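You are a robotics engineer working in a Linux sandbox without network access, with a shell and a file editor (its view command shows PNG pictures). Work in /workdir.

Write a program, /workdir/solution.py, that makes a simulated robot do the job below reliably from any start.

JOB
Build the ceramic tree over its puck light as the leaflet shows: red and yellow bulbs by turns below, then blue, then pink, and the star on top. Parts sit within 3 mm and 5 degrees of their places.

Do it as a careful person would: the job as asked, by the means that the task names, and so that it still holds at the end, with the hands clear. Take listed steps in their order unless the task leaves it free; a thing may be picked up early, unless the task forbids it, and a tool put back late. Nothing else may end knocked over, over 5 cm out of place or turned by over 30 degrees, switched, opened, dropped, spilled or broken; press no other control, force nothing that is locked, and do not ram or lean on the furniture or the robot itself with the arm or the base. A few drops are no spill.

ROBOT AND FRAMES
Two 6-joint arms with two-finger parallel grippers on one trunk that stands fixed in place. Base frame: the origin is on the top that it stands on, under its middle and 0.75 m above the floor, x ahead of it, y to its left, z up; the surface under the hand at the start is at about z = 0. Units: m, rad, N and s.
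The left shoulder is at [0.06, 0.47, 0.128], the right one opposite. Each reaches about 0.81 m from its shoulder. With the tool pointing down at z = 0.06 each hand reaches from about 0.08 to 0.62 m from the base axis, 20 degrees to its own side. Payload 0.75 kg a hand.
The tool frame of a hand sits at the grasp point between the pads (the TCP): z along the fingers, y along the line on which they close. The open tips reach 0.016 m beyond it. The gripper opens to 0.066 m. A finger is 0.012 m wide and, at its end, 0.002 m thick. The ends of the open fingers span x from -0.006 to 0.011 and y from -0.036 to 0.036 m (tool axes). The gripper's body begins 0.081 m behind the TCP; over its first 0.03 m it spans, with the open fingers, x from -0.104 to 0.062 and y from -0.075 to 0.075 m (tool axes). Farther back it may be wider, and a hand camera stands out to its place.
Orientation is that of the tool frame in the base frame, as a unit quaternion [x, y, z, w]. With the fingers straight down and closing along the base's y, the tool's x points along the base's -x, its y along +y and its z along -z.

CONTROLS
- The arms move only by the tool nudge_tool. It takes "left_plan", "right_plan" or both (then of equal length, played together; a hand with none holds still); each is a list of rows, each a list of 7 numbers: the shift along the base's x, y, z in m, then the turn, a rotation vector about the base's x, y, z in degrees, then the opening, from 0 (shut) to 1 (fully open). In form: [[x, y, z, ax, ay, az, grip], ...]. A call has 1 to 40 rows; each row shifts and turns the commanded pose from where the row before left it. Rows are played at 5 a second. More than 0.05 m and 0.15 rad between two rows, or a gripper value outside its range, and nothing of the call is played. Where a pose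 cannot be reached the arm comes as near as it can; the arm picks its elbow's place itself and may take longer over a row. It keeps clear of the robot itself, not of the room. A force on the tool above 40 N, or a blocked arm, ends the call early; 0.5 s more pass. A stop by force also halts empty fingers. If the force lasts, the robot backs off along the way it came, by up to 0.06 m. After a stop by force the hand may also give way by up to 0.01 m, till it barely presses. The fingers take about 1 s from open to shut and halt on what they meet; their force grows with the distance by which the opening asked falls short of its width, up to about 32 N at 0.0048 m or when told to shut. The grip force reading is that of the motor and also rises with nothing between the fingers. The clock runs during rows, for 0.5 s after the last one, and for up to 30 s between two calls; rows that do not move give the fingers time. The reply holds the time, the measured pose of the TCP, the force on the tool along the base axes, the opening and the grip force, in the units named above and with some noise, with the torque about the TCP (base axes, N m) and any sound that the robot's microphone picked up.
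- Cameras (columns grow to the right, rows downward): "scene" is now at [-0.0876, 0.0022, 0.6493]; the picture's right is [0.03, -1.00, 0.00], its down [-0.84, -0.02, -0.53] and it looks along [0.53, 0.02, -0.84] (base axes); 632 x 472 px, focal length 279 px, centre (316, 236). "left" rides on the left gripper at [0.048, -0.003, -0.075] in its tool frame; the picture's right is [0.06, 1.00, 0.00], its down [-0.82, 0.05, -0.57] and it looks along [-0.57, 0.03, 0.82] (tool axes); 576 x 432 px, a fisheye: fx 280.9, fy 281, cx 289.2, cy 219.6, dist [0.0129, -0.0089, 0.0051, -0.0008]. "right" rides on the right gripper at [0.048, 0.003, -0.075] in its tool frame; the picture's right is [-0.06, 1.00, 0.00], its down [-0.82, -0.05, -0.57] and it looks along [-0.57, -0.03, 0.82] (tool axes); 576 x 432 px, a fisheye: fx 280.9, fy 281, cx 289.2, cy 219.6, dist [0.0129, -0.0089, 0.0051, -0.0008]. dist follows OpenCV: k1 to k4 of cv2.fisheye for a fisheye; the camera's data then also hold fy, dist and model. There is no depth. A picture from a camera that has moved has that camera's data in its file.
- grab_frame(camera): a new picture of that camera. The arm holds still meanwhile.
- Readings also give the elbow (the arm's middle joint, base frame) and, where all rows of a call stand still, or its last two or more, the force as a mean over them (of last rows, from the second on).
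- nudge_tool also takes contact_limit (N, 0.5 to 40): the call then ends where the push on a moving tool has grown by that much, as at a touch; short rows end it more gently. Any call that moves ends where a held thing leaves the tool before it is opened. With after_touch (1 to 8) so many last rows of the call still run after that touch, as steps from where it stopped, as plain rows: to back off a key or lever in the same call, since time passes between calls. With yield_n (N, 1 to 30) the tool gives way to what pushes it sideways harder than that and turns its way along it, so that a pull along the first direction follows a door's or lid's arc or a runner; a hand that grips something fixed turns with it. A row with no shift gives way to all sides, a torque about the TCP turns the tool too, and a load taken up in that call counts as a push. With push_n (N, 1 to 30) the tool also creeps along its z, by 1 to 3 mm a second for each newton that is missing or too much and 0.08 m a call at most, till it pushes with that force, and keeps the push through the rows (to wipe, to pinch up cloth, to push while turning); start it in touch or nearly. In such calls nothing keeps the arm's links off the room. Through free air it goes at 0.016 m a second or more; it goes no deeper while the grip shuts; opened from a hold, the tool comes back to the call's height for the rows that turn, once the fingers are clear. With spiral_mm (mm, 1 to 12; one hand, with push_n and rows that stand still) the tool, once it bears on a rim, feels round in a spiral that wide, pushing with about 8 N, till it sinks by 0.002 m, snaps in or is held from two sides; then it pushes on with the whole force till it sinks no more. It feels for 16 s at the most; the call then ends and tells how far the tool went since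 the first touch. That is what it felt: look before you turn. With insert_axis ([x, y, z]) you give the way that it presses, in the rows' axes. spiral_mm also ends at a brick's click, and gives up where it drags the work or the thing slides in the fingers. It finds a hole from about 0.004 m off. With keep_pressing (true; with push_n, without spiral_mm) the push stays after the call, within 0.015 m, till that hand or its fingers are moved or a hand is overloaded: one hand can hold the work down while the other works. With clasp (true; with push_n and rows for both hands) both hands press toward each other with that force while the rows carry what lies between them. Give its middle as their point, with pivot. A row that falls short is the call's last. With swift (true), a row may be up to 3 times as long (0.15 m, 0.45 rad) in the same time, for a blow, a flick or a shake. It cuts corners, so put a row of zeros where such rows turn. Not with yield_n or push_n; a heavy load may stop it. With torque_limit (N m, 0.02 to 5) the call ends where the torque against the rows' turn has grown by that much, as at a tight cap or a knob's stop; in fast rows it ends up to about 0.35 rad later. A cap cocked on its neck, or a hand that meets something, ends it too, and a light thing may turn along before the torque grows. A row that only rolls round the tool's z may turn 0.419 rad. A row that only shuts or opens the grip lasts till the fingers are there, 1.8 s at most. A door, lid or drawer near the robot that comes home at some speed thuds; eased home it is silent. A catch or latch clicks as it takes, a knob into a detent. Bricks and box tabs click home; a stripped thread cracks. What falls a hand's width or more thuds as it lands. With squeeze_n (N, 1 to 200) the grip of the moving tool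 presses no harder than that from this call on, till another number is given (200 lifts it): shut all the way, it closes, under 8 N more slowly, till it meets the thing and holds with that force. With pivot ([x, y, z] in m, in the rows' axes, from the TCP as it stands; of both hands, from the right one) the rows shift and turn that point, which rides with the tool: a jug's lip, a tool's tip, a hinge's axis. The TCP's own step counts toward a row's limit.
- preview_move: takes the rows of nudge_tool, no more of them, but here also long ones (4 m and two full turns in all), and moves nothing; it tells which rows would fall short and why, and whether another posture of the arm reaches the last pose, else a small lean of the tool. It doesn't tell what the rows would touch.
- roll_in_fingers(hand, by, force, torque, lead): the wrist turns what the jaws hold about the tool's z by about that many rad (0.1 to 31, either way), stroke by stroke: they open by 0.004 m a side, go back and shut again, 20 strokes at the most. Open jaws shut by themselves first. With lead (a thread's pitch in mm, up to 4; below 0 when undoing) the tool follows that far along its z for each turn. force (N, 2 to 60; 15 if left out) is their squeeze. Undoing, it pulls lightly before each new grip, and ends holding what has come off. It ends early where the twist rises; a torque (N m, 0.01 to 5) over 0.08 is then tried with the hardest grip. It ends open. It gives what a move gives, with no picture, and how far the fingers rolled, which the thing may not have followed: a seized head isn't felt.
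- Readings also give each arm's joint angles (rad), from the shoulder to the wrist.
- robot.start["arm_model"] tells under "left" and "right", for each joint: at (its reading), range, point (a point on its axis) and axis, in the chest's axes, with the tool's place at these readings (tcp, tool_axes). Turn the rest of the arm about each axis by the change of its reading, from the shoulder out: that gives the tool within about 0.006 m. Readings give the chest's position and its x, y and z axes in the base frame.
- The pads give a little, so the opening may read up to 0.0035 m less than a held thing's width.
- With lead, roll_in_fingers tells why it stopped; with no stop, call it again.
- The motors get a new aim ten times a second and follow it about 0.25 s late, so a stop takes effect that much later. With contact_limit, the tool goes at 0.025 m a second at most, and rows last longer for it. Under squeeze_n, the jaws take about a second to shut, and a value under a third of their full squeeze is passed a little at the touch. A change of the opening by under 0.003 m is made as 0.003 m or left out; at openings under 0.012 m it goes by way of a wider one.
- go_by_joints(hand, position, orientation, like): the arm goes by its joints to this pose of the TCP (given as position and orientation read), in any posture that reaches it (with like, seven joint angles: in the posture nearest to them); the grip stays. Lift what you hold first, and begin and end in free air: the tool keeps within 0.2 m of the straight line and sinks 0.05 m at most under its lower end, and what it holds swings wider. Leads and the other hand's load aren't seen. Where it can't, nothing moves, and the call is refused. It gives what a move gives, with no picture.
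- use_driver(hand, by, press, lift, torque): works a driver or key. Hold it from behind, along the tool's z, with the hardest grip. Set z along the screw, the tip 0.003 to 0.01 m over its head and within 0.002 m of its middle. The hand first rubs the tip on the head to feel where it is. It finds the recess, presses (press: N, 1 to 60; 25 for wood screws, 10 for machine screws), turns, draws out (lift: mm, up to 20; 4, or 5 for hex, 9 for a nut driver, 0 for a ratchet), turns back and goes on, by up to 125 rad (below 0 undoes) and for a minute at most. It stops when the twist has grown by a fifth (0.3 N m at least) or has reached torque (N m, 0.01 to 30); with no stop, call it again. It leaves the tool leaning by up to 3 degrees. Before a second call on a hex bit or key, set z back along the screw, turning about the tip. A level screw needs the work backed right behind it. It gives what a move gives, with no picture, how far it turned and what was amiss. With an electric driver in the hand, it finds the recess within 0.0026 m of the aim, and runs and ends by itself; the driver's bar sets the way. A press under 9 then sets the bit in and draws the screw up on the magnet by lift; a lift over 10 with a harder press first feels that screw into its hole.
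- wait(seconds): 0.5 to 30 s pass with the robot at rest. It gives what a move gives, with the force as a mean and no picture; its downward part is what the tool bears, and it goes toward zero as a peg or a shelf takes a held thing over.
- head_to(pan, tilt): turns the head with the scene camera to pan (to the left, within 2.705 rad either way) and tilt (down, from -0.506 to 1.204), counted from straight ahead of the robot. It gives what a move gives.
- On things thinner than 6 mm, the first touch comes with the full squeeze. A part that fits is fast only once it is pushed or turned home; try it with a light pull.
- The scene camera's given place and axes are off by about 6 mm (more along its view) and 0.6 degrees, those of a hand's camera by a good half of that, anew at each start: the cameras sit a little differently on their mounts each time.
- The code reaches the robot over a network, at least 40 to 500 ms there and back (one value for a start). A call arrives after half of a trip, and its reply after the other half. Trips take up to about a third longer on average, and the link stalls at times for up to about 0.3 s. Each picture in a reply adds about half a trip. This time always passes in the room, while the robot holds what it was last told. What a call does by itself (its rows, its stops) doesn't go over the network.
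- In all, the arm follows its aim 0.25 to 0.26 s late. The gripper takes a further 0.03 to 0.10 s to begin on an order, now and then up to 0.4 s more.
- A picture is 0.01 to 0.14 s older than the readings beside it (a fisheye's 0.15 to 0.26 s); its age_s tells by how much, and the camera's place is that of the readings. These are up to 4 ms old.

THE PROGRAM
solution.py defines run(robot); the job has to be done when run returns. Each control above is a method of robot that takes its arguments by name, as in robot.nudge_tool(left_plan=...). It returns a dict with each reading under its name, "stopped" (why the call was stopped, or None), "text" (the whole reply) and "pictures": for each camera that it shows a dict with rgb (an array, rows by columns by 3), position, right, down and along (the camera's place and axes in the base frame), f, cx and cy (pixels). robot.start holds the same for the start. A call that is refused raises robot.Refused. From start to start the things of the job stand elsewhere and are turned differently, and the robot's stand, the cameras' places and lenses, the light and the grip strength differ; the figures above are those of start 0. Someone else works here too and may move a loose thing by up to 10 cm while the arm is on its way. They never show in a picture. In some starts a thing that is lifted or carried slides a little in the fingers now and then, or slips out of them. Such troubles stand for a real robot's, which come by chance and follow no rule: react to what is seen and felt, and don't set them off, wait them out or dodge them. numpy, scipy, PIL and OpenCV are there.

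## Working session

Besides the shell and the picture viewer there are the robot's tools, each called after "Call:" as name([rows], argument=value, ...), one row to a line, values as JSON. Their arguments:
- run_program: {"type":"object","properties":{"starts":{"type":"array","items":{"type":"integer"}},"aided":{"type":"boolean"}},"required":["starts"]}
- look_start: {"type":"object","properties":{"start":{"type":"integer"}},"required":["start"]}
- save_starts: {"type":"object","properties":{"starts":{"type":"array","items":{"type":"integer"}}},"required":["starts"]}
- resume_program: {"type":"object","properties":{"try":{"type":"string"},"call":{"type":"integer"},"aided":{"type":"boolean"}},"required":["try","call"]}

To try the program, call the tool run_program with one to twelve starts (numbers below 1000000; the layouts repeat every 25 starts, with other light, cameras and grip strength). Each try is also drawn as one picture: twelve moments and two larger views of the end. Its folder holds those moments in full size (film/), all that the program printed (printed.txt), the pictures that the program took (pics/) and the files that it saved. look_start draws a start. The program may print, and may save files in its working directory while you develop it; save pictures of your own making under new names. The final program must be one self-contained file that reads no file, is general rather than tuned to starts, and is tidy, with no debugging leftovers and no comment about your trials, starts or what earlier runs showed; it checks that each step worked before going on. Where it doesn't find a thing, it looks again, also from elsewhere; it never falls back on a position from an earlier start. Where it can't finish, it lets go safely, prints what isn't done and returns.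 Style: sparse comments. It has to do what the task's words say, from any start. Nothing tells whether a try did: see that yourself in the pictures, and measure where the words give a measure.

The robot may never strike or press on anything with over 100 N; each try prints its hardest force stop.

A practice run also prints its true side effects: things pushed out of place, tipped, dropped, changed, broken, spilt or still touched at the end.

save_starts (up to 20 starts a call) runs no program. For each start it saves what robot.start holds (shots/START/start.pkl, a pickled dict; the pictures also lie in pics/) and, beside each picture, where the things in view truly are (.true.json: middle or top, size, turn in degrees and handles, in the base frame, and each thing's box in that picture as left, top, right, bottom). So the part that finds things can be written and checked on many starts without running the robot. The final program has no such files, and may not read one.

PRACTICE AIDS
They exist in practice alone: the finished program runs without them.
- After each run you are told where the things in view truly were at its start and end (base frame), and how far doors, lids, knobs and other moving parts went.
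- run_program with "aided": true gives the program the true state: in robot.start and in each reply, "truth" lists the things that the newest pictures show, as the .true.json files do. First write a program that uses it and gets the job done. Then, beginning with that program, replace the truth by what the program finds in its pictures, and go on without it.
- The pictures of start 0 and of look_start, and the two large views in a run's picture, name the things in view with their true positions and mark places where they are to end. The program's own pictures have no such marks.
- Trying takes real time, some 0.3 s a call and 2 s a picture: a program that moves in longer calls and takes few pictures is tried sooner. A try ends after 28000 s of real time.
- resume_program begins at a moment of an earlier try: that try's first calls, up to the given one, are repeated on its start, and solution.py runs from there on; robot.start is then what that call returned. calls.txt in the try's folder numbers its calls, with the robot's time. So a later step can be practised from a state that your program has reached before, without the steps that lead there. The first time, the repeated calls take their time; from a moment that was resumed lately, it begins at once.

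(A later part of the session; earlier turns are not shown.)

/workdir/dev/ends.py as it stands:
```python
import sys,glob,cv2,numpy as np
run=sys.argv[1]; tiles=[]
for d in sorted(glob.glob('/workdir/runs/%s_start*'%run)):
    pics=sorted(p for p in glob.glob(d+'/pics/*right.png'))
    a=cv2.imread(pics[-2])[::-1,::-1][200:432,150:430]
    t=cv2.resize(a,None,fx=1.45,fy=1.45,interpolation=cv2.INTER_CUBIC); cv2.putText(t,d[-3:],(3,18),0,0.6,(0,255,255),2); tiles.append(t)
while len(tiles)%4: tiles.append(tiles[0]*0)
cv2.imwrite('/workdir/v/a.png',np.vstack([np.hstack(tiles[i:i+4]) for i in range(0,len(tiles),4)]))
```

View /workdir/v/a.png

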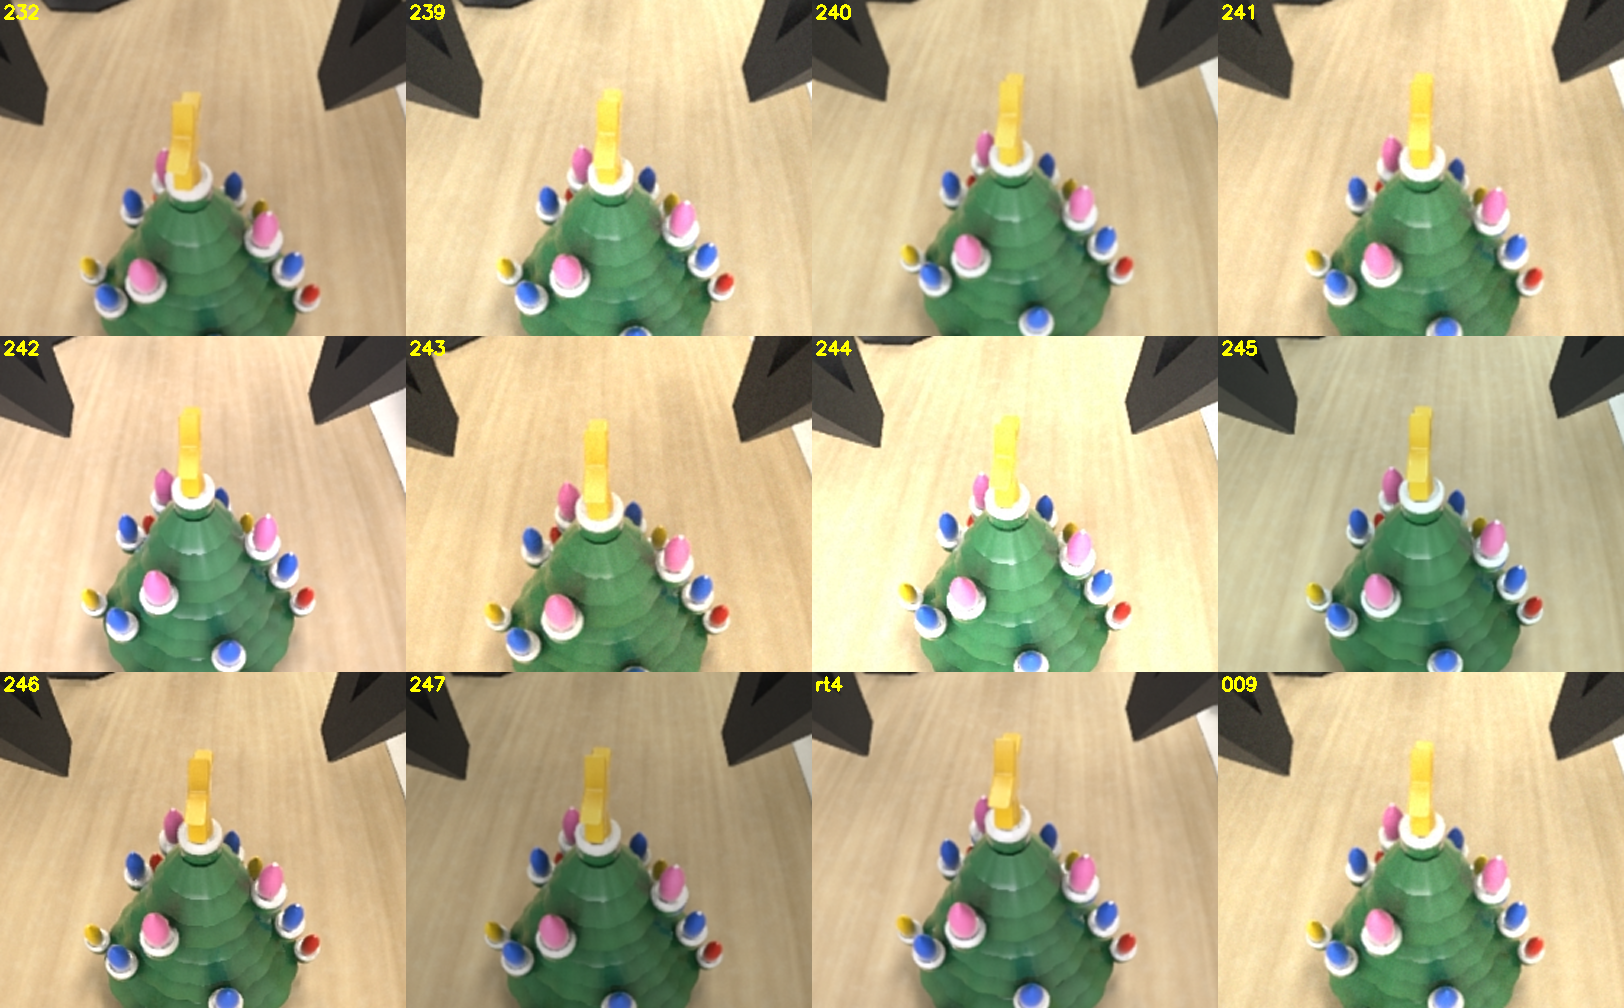

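Call:
run_program(starts=[248,249,250,251,252,253,255,256,258,260,262,263])

```text
start 248: the program ran to its end; ended at 990 s after 712 calls; force stops 0; side effects: none; picture: runs/050_start248/film.png
truly, at the start (base frame, m): puck light middle [0.115, 0.077, 0.018], turned 46.0 degrees; large tree tier middle [0.315, 0.297, 0.038], turned -3.0 degrees; red peg bulb middle [0.173, -0.288, 0.019], turned -2.0 degrees; yellow peg bulb middle [0.265, -0.369, 0.026], turned -90.0 degrees; red peg bulb middle [0.213, -0.067, 0.019], turned 113.0 degrees; yellow peg bulb middle [0.353, -0.252, 0.006], turned 88.0 degrees; red peg bulb middle [0.265, -0.243, 0.026], turned -90.0 degrees; yellow peg bulb middle [0.376, -0.255, 0.019], turned -140.0 degrees; medium tree tier middle [0.425, 0.11, 0.034], turned -73.0 degrees; blue peg bulb middle [0.223, -0.243, 0.026], turned -90.0 degrees; blue peg bulb middle [0.265, -0.327, 0.026], turned -90.0 degrees; blue peg bulb middle [0.374, -0.307, 0.019], turned -166.0 degrees; blue peg bulb middle [0.265, -0.201, 0.026], turned -90.0 degrees; blue peg bulb middle [0.2, -0.422, 0.006], turned 4.0 degrees; small tree tier middle [0.448, -0.171, 0.034], turned 110.0 degrees; pink peg bulb middle [0.307, -0.243, 0.026], turned -90.0 degrees
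truly, at the end (base frame, m): large tree tier middle [0.309, -0.05, 0.074], turned -29.0 degrees; red peg bulb middle [0.27, -0.119, 0.059], turned -2.0 degrees; yellow peg bulb middle [0.23, -0.051, 0.059], turned -89.0 degrees; red peg bulb middle [0.388, -0.049, 0.059], turned 76.0 degrees; yellow peg bulb middle [0.349, -0.118, 0.059], turned 135.0 degrees; red peg bulb middle [0.268, 0.019, 0.059], turned 179.0 degrees; yellow peg bulb middle [0.348, 0.019, 0.059], turned -120.0 degrees; medium tree tier middle [0.314, -0.049, 0.126], turned -91.0 degrees; blue peg bulb middle [0.365, -0.05, 0.115], turned -143.0 degrees; blue peg bulb middle [0.263, -0.081, 0.115], turned -106.0 degrees; blue peg bulb middle [0.325, -0.104, 0.115], turned -91.0 degrees; blue peg bulb middle [0.327, 0.004, 0.115], turned -70.0 degrees; blue peg bulb middle [0.263, -0.015, 0.115], turned 69.0 degrees; small tree tier middle [0.304, -0.055, 0.174], turned 149.0 degrees; pink peg bulb middle [0.291, -0.017, 0.163], turned -3.0 degrees; pink peg bulb middle [0.289, -0.079, 0.163], turned -89.0 degrees
The tree is built.

start 249: the program ran to its end; ended at 845 s after 592 calls; force stops 0; side effects: none; picture: runs/050_start249/film.png
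truly, at the start (base frame, m): puck light middle [0.133, 0.068, 0.018], turned -19.0 degrees; large tree tier middle [0.346, 0.302, 0.038], turned -104.0 degrees; red peg bulb middle [0.057, -0.265, 0.019], turned 176.0 degrees; yellow peg bulb middle [0.342, -0.387, 0.026], turned -62.0 degrees; red peg bulb middle [0.3, -0.149, 0.019], turned -67.0 degrees; yellow peg bulb middle [0.34, -0.293, 0.026], turned -62.0 degrees; red peg bulb middle [0.283, -0.275, 0.026], turned -62.0 degrees; yellow peg bulb middle [0.3, -0.219, 0.026], turned -62.0 degrees; medium tree tier middle [0.429, 0.094, 0.034], turned -65.0 degrees; blue peg bulb middle [0.048, -0.092, 0.019], turned 68.0 degrees; blue peg bulb middle [0.322, -0.35, 0.026], turned -62.0 degrees; blue peg bulb middle [0.359, -0.33, 0.026], turned -62.0 degrees; blue peg bulb middle [0.263, -0.238, 0.026], turned -62.0 degrees; blue peg bulb middle [0.112, -0.312, 0.019], turned -26.0 degrees; small tree tier middle [0.448, -0.121, 0.034], turned 108.0 degrees; pink peg bulb middle [0.32, -0.256, 0.026], turned -62.0 degrees
truly, at the end (base frame, m): large tree tier middle [0.311, -0.049, 0.074], turned -150.0 degrees; red peg bulb middle [0.272, -0.118, 0.059], turned 140.0 degrees; yellow peg bulb middle [0.232, -0.05, 0.059], turned -77.0 degrees; red peg bulb middle [0.39, -0.049, 0.059], turned -159.0 degrees; yellow peg bulb middle [0.351, -0.118, 0.059], turned 26.0 degrees; red peg bulb middle [0.271, 0.019, 0.059], turned -152.0 degrees; yellow peg bulb middle [0.35, 0.019, 0.059], turned -45.0 degrees; medium tree tier middle [0.317, -0.049, 0.126], turned -89.0 degrees; blue peg bulb middle [0.267, -0.083, 0.115], turned 32.0 degrees; blue peg bulb middle [0.266, -0.017, 0.115], turned -114.0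 degrees; blue peg bulb middle [0.368, -0.049, 0.115], turned 171.0 degrees; blue peg bulb middle [0.328, 0.004, 0.115], turned -43.0 degrees; blue peg bulb middle [0.33, -0.103, 0.115], turned 8.0 degrees; small tree tier middle [0.309, -0.055, 0.174], turned 151.0 degrees; pink peg bulb middle [0.349, -0.048, 0.163], turned 81.0 degrees; pink peg bulb middle [0.295, -0.081, 0.163], turned -44.0 degrees
The tree is built.

start 250: the program ran to its end; ended at 963 s after 491 calls; force stops 0; side effects: none; picture: runs/050_start250/film.png
truly, at the start (base frame, m): puck light middle [0.191, -0.08, 0.018], turned 66.0 degrees; large tree tier middle [0.265, 0.294, 0.038], turned -111.0 degrees; red peg bulb middle [0.155, -0.265, 0.019], turned -27.0 degrees; yellow peg bulb middle [0.265, -0.369, 0.026], turned -90.0 degrees; red peg bulb middle [0.223, -0.201, 0.026], turned -90.0 degrees; yellow peg bulb middle [0.425, -0.279, 0.019], turned 86.0 degrees; red peg bulb middle [0.265, -0.243, 0.026], turned -90.0 degrees; yellow peg bulb middle [0.267, -0.148, 0.019], turned 176.0 degrees; medium tree tier middle [0.42, 0.092, 0.034], turned -82.0 degrees; blue peg bulb middle [0.223, -0.243, 0.026], turned -90.0 degrees; blue peg bulb middle [0.265, -0.327, 0.026], turned -90.0 degrees; blue peg bulb middle [0.487, -0.291, 0.019], turned -43.0 degrees; blue peg bulb middle [0.265, -0.201, 0.026], turned -90.0 degrees; blue peg bulb middle [0.313, -0.458, 0.019], turned 1.0 degrees; small tree tier middle [0.457, -0.14, 0.034], turned 8.0 degrees; pink peg bulb middle [0.402, -0.234, 0.019], turned 164.0 degrees
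truly, at the end (base frame, m): large tree tier middle [0.31, -0.05, 0.074], turned -150.0 degrees; red peg bulb middle [0.27, -0.119, 0.059], turned -48.0 degrees; yellow peg bulb middle [0.23, -0.05, 0.059], turned -71.0 degrees; red peg bulb middle [0.389, -0.051, 0.059], turned 36.0 degrees; yellow peg bulb middle [0.35, -0.119, 0.059], turned 176.0 degrees; red peg bulb middle [0.271, 0.019, 0.059], turned 171.0 degrees; yellow peg bulb middle [0.35, 0.019, 0.059], turned 157.0 degrees; medium tree tier middle [0.316, -0.05, 0.126], turned -91.0 degrees; blue peg bulb middle [0.367, -0.05, 0.115], turned 38.0 degrees; blue peg bulb middle [0.265, -0.016, 0.115], turned -179.0 degrees; blue peg bulb middle [0.327, -0.103, 0.115], turned 8.0 degrees; blue peg bulb middle [0.329, 0.004, 0.115], turned -70.0 degrees; blue peg bulb middle [0.265, -0.082, 0.115], turned 37.0 degrees; small tree tier middle [0.307, -0.043, 0.174], turned 30.0 degrees; pink peg bulb middle [0.346, -0.049, 0.163], turned -52.0 degrees; pink peg bulb middle [0.292, -0.08, 0.163], turned -89.0 degrees
Trouble: the puck light is not where it was.
The tree is built.

start 251: the program ran to its end; ended at 846 s after 498 calls; force stops 0; side effects: none; picture: runs/050_start251/film.png
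truly, at the start (base frame, m): puck light middle [0.172, -0.01, 0.018], turned 140.0 degrees; large tree tier middle [0.241, 0.259, 0.038], turned 1.0 degrees; red peg bulb middle [0.145, -0.275, 0.019], turned -40.0 degrees; yellow peg bulb middle [0.392, -0.29, 0.019], turned -11.0 degrees; red peg bulb middle [0.223, -0.201, 0.026], turned -90.0 degrees; yellow peg bulb middle [0.27, -0.15, 0.019], turned 104.0 degrees; red peg bulb middle [0.265, -0.243, 0.026], turned -90.0 degrees; yellow peg bulb middle [0.302, -0.152, 0.019], turned 130.0 degrees; medium tree tier middle [0.429, 0.087, 0.034], turned -81.0 degrees; blue peg bulb middle [0.223, -0.243, 0.026], turned -90.0 degrees; blue peg bulb middle [0.265, -0.327, 0.026], turned -90.0 degrees; blue peg bulb middle [0.307, -0.327, 0.026], turned -90.0 degrees; blue peg bulb middle [0.265, -0.201, 0.026], turned -90.0 degrees; blue peg bulb middle [0.055, -0.259, 0.019], turned -145.0 degrees; small tree tier middle [0.457, -0.075, 0.034], turned 168.0 degrees; pink peg bulb middle [0.307, -0.243, 0.026], turned -90.0 degrees
truly, at the end (base frame, m): large tree tier middle [0.309, -0.049, 0.074], turned -29.0 degrees; red peg bulb middle [0.271, -0.119, 0.059], turned -54.0 degrees; yellow peg bulb middle [0.23, -0.051, 0.059], turned -29.0 degrees; red peg bulb middle [0.389, -0.048, 0.059], turned -143.0 degrees; yellow peg bulb middle [0.35, -0.117, 0.059], turned 142.0 degrees; red peg bulb middle [0.268, 0.018, 0.059], turned 178.0 degrees; yellow peg bulb middle [0.348, 0.02, 0.059], turned 60.0 degrees; medium tree tier middle [0.315, -0.049, 0.126], turned -89.0 degrees; blue peg bulb middle [0.365, -0.048, 0.115], turned 38.0 degrees; blue peg bulb middle [0.328, -0.104, 0.115], turned -34.0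 degrees; blue peg bulb middle [0.263, -0.017, 0.115], turned -36.0 degrees; blue peg bulb middle [0.326, 0.005, 0.115], turned -70.0 degrees; blue peg bulb middle [0.264, -0.083, 0.115], turned 162.0 degrees; small tree tier middle [0.305, -0.056, 0.174], turned 150.0 degrees; pink peg bulb middle [0.345, -0.05, 0.163], turned 52.0 degrees; pink peg bulb middle [0.291, -0.082, 0.163], turned -88.0 degrees
The tree is built.

start 252: the program ran to its end; ended at 975 s after 537 calls; force stops 0; side effects: none; picture: runs/050_start252/film.png
truly, at the start (base frame, m): puck light middle [0.212, 0.064, 0.018], turned 48.0 degrees; large tree tier middle [0.394, 0.352, 0.038], turned 15.0 degrees; red peg bulb middle [0.139, -0.33, 0.019], turned 173.0 degrees; yellow peg bulb middle [0.178, -0.324, 0.019], turned -30.0 degrees; red peg bulb middle [0.158, -0.155, 0.019], turned 48.0 degrees; yellow peg bulb middle [0.307, -0.285, 0.026], turned -90.0 degrees; red peg bulb middle [0.265, -0.243, 0.026], turned -90.0 degrees; yellow peg bulb middle [0.4, -0.171, 0.019], turned 147.0 degrees; medium tree tier middle [0.416, 0.129, 0.034], turned 2.0 degrees; blue peg bulb middle [0.211, -0.104, 0.019], turned 72.0 degrees; blue peg bulb middle [0.265, -0.327, 0.026], turned -90.0 degrees; blue peg bulb middle [0.307, -0.327, 0.026], turned -90.0 degrees; blue peg bulb middle [0.265, -0.201, 0.026], turned -90.0 degrees; blue peg bulb middle [0.171, -0.4, 0.019], turned -55.0 degrees; small tree tier middle [0.453, -0.057, 0.034], turned 127.0 degrees; pink peg bulb middle [0.357, -0.231, 0.019], turned -26.0 degrees
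truly, at the end (base frame, m): large tree tier middle [0.31, -0.049, 0.074], turned -30.0 degrees; red peg bulb middle [0.271, -0.118, 0.059], turned 174.0 degrees; yellow peg bulb middle [0.231, -0.05, 0.059], turned -67.0 degrees; red peg bulb middle [0.389, -0.049, 0.059], turned -21.0 degrees; yellow peg bulb middle [0.35, -0.118, 0.059], turned -2.0 degrees; red peg bulb middle [0.27, 0.019, 0.059], turned 163.0 degrees; yellow peg bulb middle [0.349, 0.02, 0.059], turned 162.0 degrees; medium tree tier middle [0.312, -0.044, 0.126], turned -19.0 degrees; blue peg bulb middle [0.328, 0.004, 0.115], turned 72.0 degrees; blue peg bulb middle [0.327, -0.103, 0.115], turned -34.0 degrees; blue peg bulb middle [0.265, -0.016, 0.115], turned 143.0 degrees; blue peg bulb middle [0.367, -0.05, 0.115], turned -141.0 degrees; blue peg bulb middle [0.265, -0.082, 0.115], turned -57.0 degrees; small tree tier middle [0.307, -0.055, 0.174], turned 150.0 degrees; pink peg bulb middle [0.347, -0.049, 0.163], turned 118.0 degrees; pink peg bulb middle [0.293, -0.081, 0.163], turned 30.0 degrees
The tree is built.

start 253: the program ran to its end; ended at 930 s after 583 calls; force stops 0; side effects: none; picture: runs/050_start253/film.png
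truly, at the start (base frame, m): puck light middle [0.099, -0.125, 0.018], turned -13.0 degrees; large tree tier middle [0.211, 0.165, 0.038], turned -90.0 degrees; red peg bulb middle [0.17, -0.324, 0.006], turned -82.0 degrees; yellow peg bulb middle [0.316, -0.443, 0.019], turned 88.0 degrees; red peg bulb middle [0.223, -0.149, 0.019], turned -161.0 degrees; yellow peg bulb middle [0.423, -0.229, 0.019], turned -26.0 degrees; red peg bulb middle [0.265, -0.243, 0.026], turned -90.0 degrees; yellow peg bulb middle [0.421, -0.05, 0.019], turned 180.0 degrees; medium tree tier middle [0.41, 0.152, 0.034], turned -130.0 degrees; blue peg bulb middle [0.129, -0.216, 0.019], turned 13.0 degrees; blue peg bulb middle [0.265, -0.327, 0.026], turned -90.0 degrees; blue peg bulb middle [0.439, -0.306, 0.019], turned 161.0 degrees; blue peg bulb middle [0.265, -0.201, 0.026], turned -90.0 degrees; blue peg bulb middle [0.142, -0.329, 0.019], turned 52.0 degrees; small tree tier middle [0.463, -0.141, 0.034], turned 72.0 degrees; pink peg bulb middle [0.374, -0.143, 0.019], turned 164.0 degrees
truly, at the end (base frame, m): large tree tier middle [0.31, -0.051, 0.074], turned -91.0 degrees; red peg bulb middle [0.269, -0.12, 0.059], turned 163.0 degrees; yellow peg bulb middle [0.231, -0.05, 0.059], turned 86.0 degrees; red peg bulb middle [0.389, -0.053, 0.059], turned 128.0 degrees; yellow peg bulb middle [0.348, -0.121, 0.059], turned 63.0 degrees; red peg bulb middle [0.27, 0.018, 0.059], turned -36.0 degrees; yellow peg bulb middle [0.35, 0.017, 0.059], turned -142.0 degrees; medium tree tier middle [0.311, -0.056, 0.126], turned -161.0 degrees; blue peg bulb middle [0.366, -0.05, 0.115], turned 121.0 degrees; blue peg bulb middle [0.264, -0.018, 0.115], turned -180.0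 degrees; blue peg bulb middle [0.328, -0.104, 0.115], turned -110.0 degrees; blue peg bulb middle [0.326, 0.004, 0.115], turned -70.0 degrees; blue peg bulb middle [0.265, -0.084, 0.115], turned 17.0 degrees; small tree tier middle [0.306, -0.044, 0.174], turned 31.0 degrees; pink peg bulb middle [0.292, -0.083, 0.163], turned 110.0 degrees; pink peg bulb middle [0.29, -0.02, 0.163], turned 163.0 degrees
The tree is built.

start 255: the program ran to its end; ended at 1026 s after 547 calls; force stops 0; side effects: none; picture: runs/050_start255/film.png
truly, at the start (base frame, m): puck light middle [0.204, -0.033, 0.018], turned -6.0 degrees; large tree tier middle [0.217, 0.191, 0.038], turned 156.0 degrees; red peg bulb middle [0.273, -0.327, 0.026], turned -90.0 degrees; yellow peg bulb middle [0.315, -0.369, 0.026], turned -90.0 degrees; red peg bulb middle [0.271, -0.151, 0.019], turned 105.0 degrees; yellow peg bulb middle [0.357, -0.285, 0.026], turned -90.0 degrees; red peg bulb middle [0.315, -0.243, 0.026], turned -90.0 degrees; yellow peg bulb middle [0.357, -0.201, 0.026], turned -90.0 degrees; medium tree tier middle [0.42, 0.179, 0.034], turned -75.0 degrees; blue peg bulb middle [0.108, -0.255, 0.019], turned -153.0 degrees; blue peg bulb middle [0.315, -0.327, 0.026], turned -90.0 degrees; blue peg bulb middle [0.464, -0.267, 0.019], turned 61.0 degrees; blue peg bulb middle [0.315, -0.201, 0.026], turned -90.0 degrees; blue peg bulb middle [0.197, -0.42, 0.019], turned -35.0 degrees; small tree tier middle [0.481, -0.37, 0.034], turned 111.0 degrees; pink peg bulb middle [0.357, -0.243, 0.026], turned -90.0 degrees
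truly, at the end (base frame, m): large tree tier middle [0.36, -0.051, 0.074], turned 151.0 degrees; red peg bulb middle [0.322, -0.12, 0.059], turned -71.0 degrees; yellow peg bulb middle [0.281, -0.053, 0.059], turned -89.0 degrees; red peg bulb middle [0.44, -0.05, 0.059], turned 49.0 degrees; yellow peg bulb middle [0.401, -0.119, 0.059], turned 0.0 degrees; red peg bulb middle [0.32, 0.017, 0.059], turned 164.0 degrees; yellow peg bulb middle [0.399, 0.018, 0.059], turned -33.0 degrees; medium tree tier middle [0.366, -0.05, 0.126], turned -88.0 degrees; blue peg bulb middle [0.38, -0.103, 0.115], turned -115.0 degrees; blue peg bulb middle [0.314, -0.018, 0.115], turned -176.0 degrees; blue peg bulb middle [0.418, -0.049, 0.115], turned 26.0 degrees; blue peg bulb middle [0.377, 0.004, 0.115], turned -67.0 degrees; blue peg bulb middle [0.317, -0.085, 0.115], turned -10.0 degrees; small tree tier middle [0.358, -0.056, 0.174], turned 151.0 degrees; pink peg bulb middle [0.344, -0.081, 0.163], turned -70.0 degrees; pink peg bulb middle [0.398, -0.049, 0.163], turned 96.0 degrees
The tree is built.

start 256: the program ran to its end; ended at 901 s after 507 calls; force stops 0; side effects: none; picture: runs/050_start256/film.png
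truly, at the start (base frame, m): puck light middle [0.147, -0.118, 0.018], turned -170.0 degrees; large tree tier middle [0.245, 0.144, 0.038], turned 0.0 degrees; red peg bulb middle [0.223, -0.327, 0.026], turned -90.0 degrees; yellow peg bulb middle [0.289, -0.45, 0.019], turned -158.0 degrees; red peg bulb middle [0.286, -0.144, 0.019], turned -130.0 degrees; yellow peg bulb middle [0.426, -0.293, 0.019], turned -140.0 degrees; red peg bulb middle [0.265, -0.243, 0.026], turned -90.0 degrees; yellow peg bulb middle [0.357, -0.167, 0.019], turned 173.0 degrees; medium tree tier middle [0.418, 0.113, 0.034], turned -73.0 degrees; blue peg bulb middle [0.141, -0.261, 0.019], turned -27.0 degrees; blue peg bulb middle [0.265, -0.327, 0.026], turned -90.0 degrees; blue peg bulb middle [0.307, -0.327, 0.026], turned -90.0 degrees; blue peg bulb middle [0.265, -0.201, 0.026], turned -90.0 degrees; blue peg bulb middle [0.223, -0.369, 0.026], turned -90.0 degrees; small tree tier middle [0.448, -0.166, 0.034], turned -47.0 degrees; pink peg bulb middle [0.357, -0.263, 0.006], turned 88.0 degrees
truly, at the end (base frame, m): large tree tier middle [0.311, -0.05, 0.074], turned -29.0 degrees; red peg bulb middle [0.272, -0.12, 0.059], turned -74.0 degrees; yellow peg bulb middle [0.231, -0.052, 0.059], turned -159.0 degrees; red peg bulb middle [0.39, -0.049, 0.059], turned 138.0 degrees; yellow peg bulb middle [0.352, -0.119, 0.059], turned -51.0 degrees; red peg bulb middle [0.27, 0.017, 0.059], turned 177.0 degrees; yellow peg bulb middle [0.349, 0.019, 0.059], turned 173.0 degrees; medium tree tier middle [0.317, -0.05, 0.126], turned -90.0 degrees; blue peg bulb middle [0.368, -0.05, 0.115], turned -101.0 degrees; blue peg bulb middle [0.329, -0.104, 0.115], turned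 -35.0 degrees; blue peg bulb middle [0.266, -0.018, 0.115], turned 144.0 degrees; blue peg bulb middle [0.328, 0.004, 0.115], turned -61.0 degrees; blue peg bulb middle [0.266, -0.084, 0.115], turned -90.0 degrees; small tree tier middle [0.308, -0.044, 0.174], turned 31.0 degrees; pink peg bulb middle [0.294, -0.083, 0.163], turned 178.0 degrees; pink peg bulb middle [0.293, -0.019, 0.163], turned 171.0 degrees
The tree is built.

start 258: the program ran to its end; ended at 837 s after 497 calls; force stops 0; side effects: none; picture: runs/050_start258/film.png
truly, at the start (base frame, m): puck light middle [0.221, 0.101, 0.018], turned -61.0 degrees; large tree tier middle [0.356, 0.321, 0.038], turned 95.0 degrees; red peg bulb middle [0.137, -0.259, 0.019], turned -10.0 degrees; yellow peg bulb middle [0.308, -0.435, 0.019], turned -15.0 degrees; red peg bulb middle [0.203, -0.135, 0.019], turned -112.0 degrees; yellow peg bulb middle [0.351, -0.317, 0.019], turned 22.0 degrees; red peg bulb middle [0.265, -0.243, 0.026], turned -90.0 degrees; yellow peg bulb middle [0.304, -0.143, 0.019], turned 115.0 degrees; medium tree tier middle [0.365, 0.129, 0.034], turned -84.0 degrees; blue peg bulb middle [0.167, -0.171, 0.019], turned -109.0 degrees; blue peg bulb middle [0.265, -0.327, 0.026], turned -90.0 degrees; blue peg bulb middle [0.307, -0.327, 0.026], turned -90.0 degrees; blue peg bulb middle [0.356, -0.156, 0.019], turned 35.0 degrees; blue peg bulb middle [0.067, -0.235, 0.019], turned -44.0 degrees; small tree tier middle [0.42, -0.251, 0.034], turned 100.0 degrees; pink peg bulb middle [0.337, -0.207, 0.019], turned -156.0 degrees
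truly, at the end (base frame, m): large tree tier middle [0.31, -0.05, 0.074], turned 29.0 degrees; red peg bulb middle [0.27, -0.118, 0.059], turned -26.0 degrees; yellow peg bulb middle [0.231, -0.049, 0.059], turned -16.0 degrees; red peg bulb middle [0.389, -0.051, 0.059], turned -4.0 degrees; yellow peg bulb middle [0.349, -0.119, 0.059], turned 131.0 degrees; red peg bulb middle [0.271, 0.019, 0.059], turned 162.0 degrees; yellow peg bulb middle [0.351, 0.018, 0.059], turned 78.0 degrees; medium tree tier middle [0.315, -0.05, 0.126], turned -93.0 degrees; blue peg bulb middle [0.365, -0.052, 0.115], turned 178.0 degrees; blue peg bulb middle [0.324, -0.104, 0.115], turned -36.0 degrees; blue peg bulb middle [0.265, -0.014, 0.115], turned 144.0 degrees; blue peg bulb middle [0.329, 0.003, 0.115], turned 33.0 degrees; blue peg bulb middle [0.262, -0.081, 0.115], turned -100.0 degrees; small tree tier middle [0.305, -0.056, 0.174], turned 149.0 degrees; pink peg bulb middle [0.291, -0.018, 0.163], turned -33.0 degrees; pink peg bulb middle [0.29, -0.082, 0.163], turned 44.0 degrees
The tree is built.

start 260: the program ran to its end; ended at 1024 s after 488 calls; force stops 0; side effects: none; picture: runs/050_start260/film.png
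truly, at the start (base frame, m): puck light middle [0.294, 0.122, 0.018], turned -149.0 degrees; large tree tier middle [0.26, 0.329, 0.038], turned 122.0 degrees; red peg bulb middle [0.223, -0.327, 0.026], turned -90.0 degrees; yellow peg bulb middle [0.408, -0.38, 0.019], turned 157.0 degrees; red peg bulb middle [0.157, -0.15, 0.019], turned 5.0 degrees; yellow peg bulb middle [0.307, -0.285, 0.026], turned -90.0 degrees; red peg bulb middle [0.265, -0.243, 0.026], turned -90.0 degrees; yellow peg bulb middle [0.3, -0.159, 0.019], turned 177.0 degrees; medium tree tier middle [0.401, 0.096, 0.034], turned -90.0 degrees; blue peg bulb middle [0.158, -0.247, 0.019], turned 97.0 degrees; blue peg bulb middle [0.265, -0.327, 0.026], turned -90.0 degrees; blue peg bulb middle [0.307, -0.327, 0.026], turned -90.0 degrees; blue peg bulb middle [0.265, -0.201, 0.026], turned -90.0 degrees; blue peg bulb middle [0.302, -0.428, 0.019], turned -38.0 degrees; small tree tier middle [0.184, -0.034, 0.034], turned -178.0 degrees; pink peg bulb middle [0.307, -0.243, 0.026], turned -90.0 degrees
truly, at the end (base frame, m): large tree tier middle [0.311, -0.05, 0.074], turned 92.0 degrees; red peg bulb middle [0.273, -0.12, 0.059], turned -74.0 degrees; yellow peg bulb middle [0.231, -0.052, 0.059], turned 140.0 degrees; red peg bulb middle [0.391, -0.047, 0.059], turned -75.0 degrees; yellow peg bulb middle [0.353, -0.118, 0.059], turned -19.0 degrees; red peg bulb middle [0.269, 0.018, 0.059], turned 180.0 degrees; yellow peg bulb middle [0.349, 0.02, 0.059], turned 140.0 degrees; medium tree tier middle [0.317, -0.049, 0.126], turned -88.0 degrees; blue peg bulb middle [0.368, -0.047, 0.115], turned 12.0 degrees; blue peg bulb middle [0.331, -0.103, 0.115], turned -33.0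 degrees; blue peg bulb middle [0.327, 0.005, 0.115], turned -68.0 degrees; blue peg bulb middle [0.268, -0.084, 0.115], turned -57.0 degrees; small tree tier middle [0.308, -0.055, 0.174], turned 151.0 degrees; pink peg bulb middle [0.348, -0.048, 0.163], turned 54.0 degrees; pink peg bulb middle [0.293, -0.018, 0.163], turned 110.0 degrees; pink peg bulb middle [0.294, -0.081, 0.163], turned -74.0 degrees
The tree is built.

start 262: the program ran to its end; ended at 1101 s after 607 calls; force stops 0; side effects: none; picture: runs/050_start262/film.png
truly, at the start (base frame, m): puck light middle [0.219, 0.108, 0.018], turned -25.0 degrees; large tree tier middle [0.188, 0.29, 0.038], turned -80.0 degrees; red peg bulb middle [0.061, -0.189, 0.019], turned -97.0 degrees; yellow peg bulb middle [0.344, -0.45, 0.019], turned -46.0 degrees; red peg bulb middle [0.164, -0.105, 0.019], turned -150.0 degrees; yellow peg bulb middle [0.307, -0.285, 0.026], turned -90.0 degrees; red peg bulb middle [0.265, -0.243, 0.026], turned -90.0 degrees; yellow peg bulb middle [0.214, -0.081, 0.019], turned -88.0 degrees; medium tree tier middle [0.423, 0.11, 0.034], turned -75.0 degrees; blue peg bulb middle [0.16, -0.272, 0.019], turned -136.0 degrees; blue peg bulb middle [0.265, -0.327, 0.026], turned -90.0 degrees; blue peg bulb middle [0.387, -0.256, 0.019], turned 100.0 degrees; blue peg bulb middle [0.265, -0.201, 0.026], turned -90.0 degrees; blue peg bulb middle [0.223, -0.414, 0.019], turned -107.0 degrees; small tree tier middle [0.17, -0.007, 0.034], turned 75.0 degrees; pink peg bulb middle [0.307, -0.243, 0.026], turned -90.0 degrees
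truly, at the end (base frame, m): large tree tier middle [0.311, -0.049, 0.074], turned -91.0 degrees; red peg bulb middle [0.271, -0.118, 0.059], turned -135.0 degrees; yellow peg bulb middle [0.232, -0.049, 0.059], turned -46.0 degrees; red peg bulb middle [0.391, -0.051, 0.059], turned 134.0 degrees; yellow peg bulb middle [0.35, -0.119, 0.059], turned -3.0 degrees; red peg bulb middle [0.273, 0.02, 0.059], turned 177.0 degrees; yellow peg bulb middle [0.352, 0.019, 0.059], turned -73.0 degrees; medium tree tier middle [0.317, -0.049, 0.126], turned -92.0 degrees; blue peg bulb middle [0.268, -0.014, 0.115], turned 97.0 degrees; blue peg bulb middle [0.328, -0.103, 0.115], turned -38.0 degrees; blue peg bulb middle [0.368, -0.051, 0.115], turned -115.0 degrees; blue peg bulb middle [0.332, 0.005, 0.115], turned -72.0 degrees; blue peg bulb middle [0.265, -0.08, 0.115], turned -143.0 degrees; small tree tier middle [0.309, -0.042, 0.174], turned 29.0 degrees; pink peg bulb middle [0.349, -0.049, 0.163], turned -146.0 degrees; pink peg bulb middle [0.294, -0.079, 0.163], turned 48.0 degrees
The tree is built.

start 263: the program ran to its end; ended at 862 s after 540 calls; force stops 0; side effects: none; picture: runs/050_start263/film.png
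truly, at the start (base frame, m): puck light middle [0.208, -0.124, 0.018], turned 139.0 degrees; large tree tier middle [0.16, 0.166, 0.038], turned 165.0 degrees; red peg bulb middle [0.273, -0.327, 0.026], turned -90.0 degrees; yellow peg bulb middle [0.315, -0.369, 0.026], turned -90.0 degrees; red peg bulb middle [0.403, -0.155, 0.019], turned -93.0 degrees; yellow peg bulb middle [0.357, -0.285, 0.026], turned -90.0 degrees; red peg bulb middle [0.315, -0.243, 0.026], turned -90.0 degrees; yellow peg bulb middle [0.285, -0.157, 0.019], turned 118.0 degrees; medium tree tier middle [0.445, 0.098, 0.034], turned -99.0 degrees; blue peg bulb middle [0.138, -0.117, 0.019], turned -43.0 degrees; blue peg bulb middle [0.315, -0.327, 0.026], turned -90.0 degrees; blue peg bulb middle [0.475, -0.344, 0.019], turned -12.0 degrees; blue peg bulb middle [0.315, -0.201, 0.026], turned -90.0 degrees; blue peg bulb middle [0.22, -0.417, 0.019], turned 121.0 degrees; small tree tier middle [0.488, -0.142, 0.034], turned -75.0 degrees; pink peg bulb middle [0.426, -0.253, 0.006], turned 92.0 degrees
truly, at the end (base frame, m): large tree tier middle [0.361, -0.051, 0.074], turned -151.0 degrees; red peg bulb middle [0.32, -0.118, 0.059], turned -74.0 degrees; yellow peg bulb middle [0.281, -0.049, 0.059], turned -75.0 degrees; red peg bulb middle [0.44, -0.053, 0.059], turned -166.0 degrees; yellow peg bulb middle [0.399, -0.12, 0.059], turned -2.0 degrees; red peg bulb middle [0.323, 0.019, 0.059], turned 163.0 degrees; yellow peg bulb middle [0.402, 0.017, 0.059], turned 98.0 degrees; medium tree tier middle [0.367, -0.05, 0.126], turned -88.0 degrees; blue peg bulb middle [0.419, -0.048, 0.115], turned -111.0 degrees; blue peg bulb middle [0.316, -0.019, 0.115], turned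 -164.0 degrees; blue peg bulb middle [0.381, -0.103, 0.115], turned 79.0 degrees; blue peg bulb middle [0.378, 0.004, 0.115], turned -66.0 degrees; blue peg bulb middle [0.318, -0.085, 0.115], turned 142.0 degrees; small tree tier middle [0.37, -0.05, 0.174], turned -90.0 degrees; pink peg bulb middle [0.345, -0.082, 0.163], turned 105.0 degrees; pink peg bulb middle [0.345, -0.019, 0.163], turned 89.0 degrees
The tree is built.
```

```bash
cd /workdir && python3 dev/ends.py 050 && cmp solution.py runs/050_start248/solution.py && cmp solution.py dev/sol.py && echo "final file in place" && grep -nE "open\(|pickle|truth|imwrite|np\.save|np\.load" solution.py; cat runs/049_*/printed.txt runs/050_*/printed.txt | sort | uniq -c
```

```text
final file in place
     24 The tree is built.
      1 Trouble: the large tier has been moved.
      1 Trouble: the puck light is not where it was.
      1 Trouble: the puck light was not caught.
      2 Trouble: the right arm has no clear way.
      1 Trouble: the right arm was stopped: stopped in row 5 (right hand): the held thing left the tool; the commanded pose is now the measured one.
```

View /workdir/v/a.png

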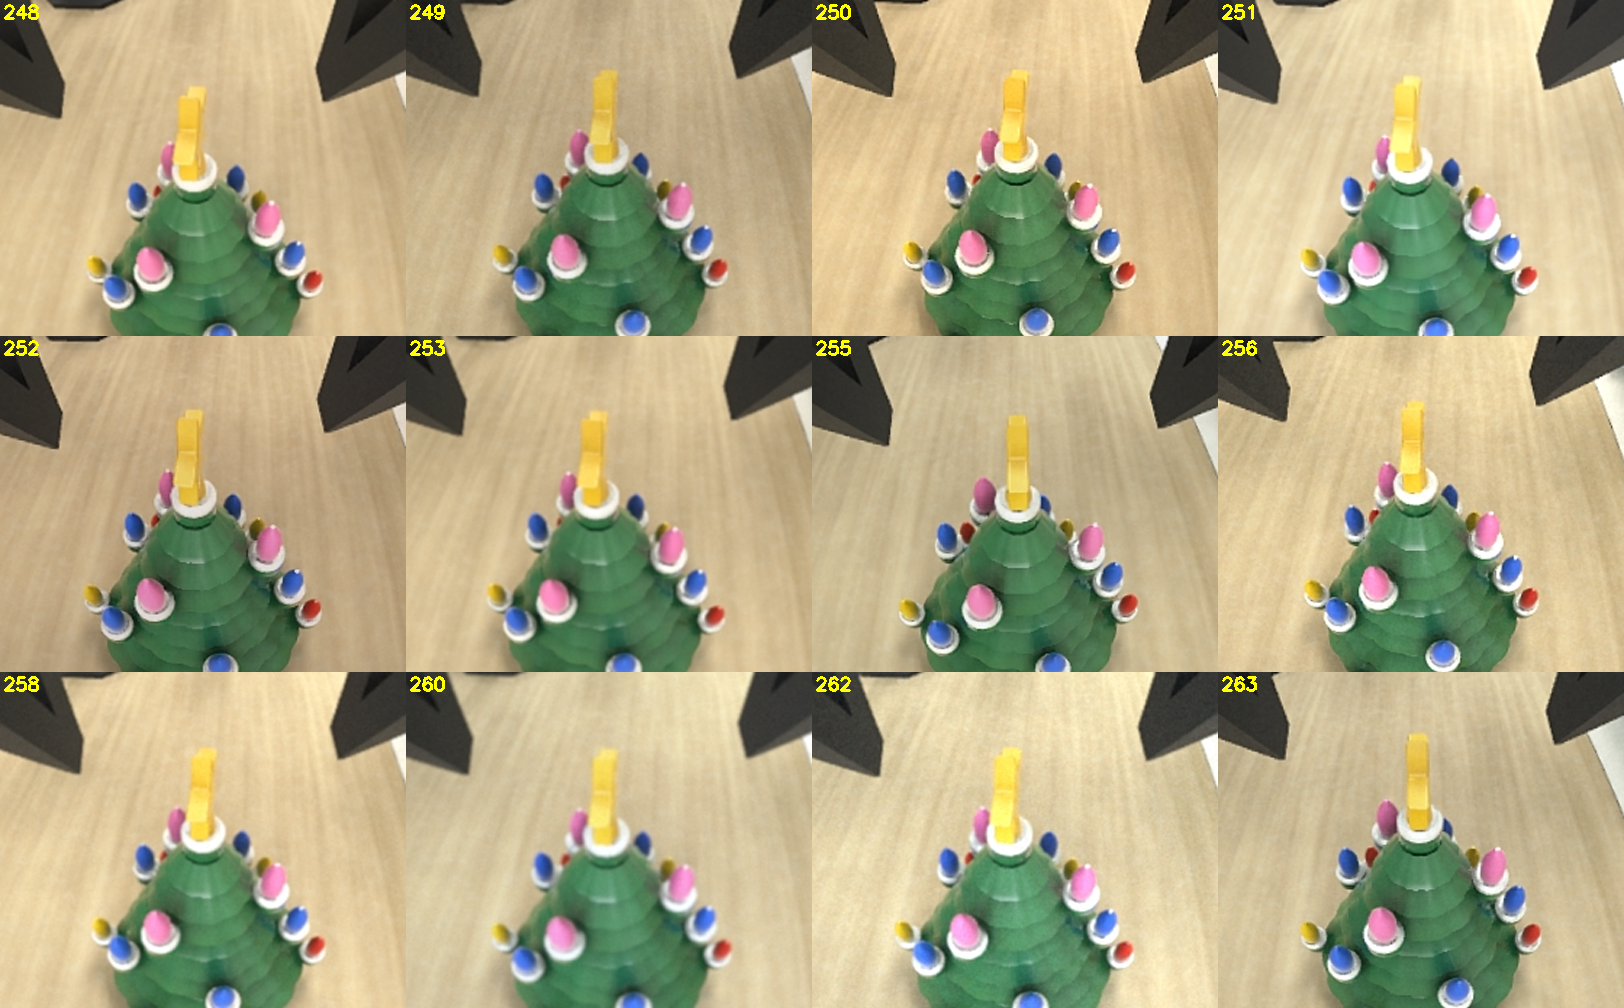

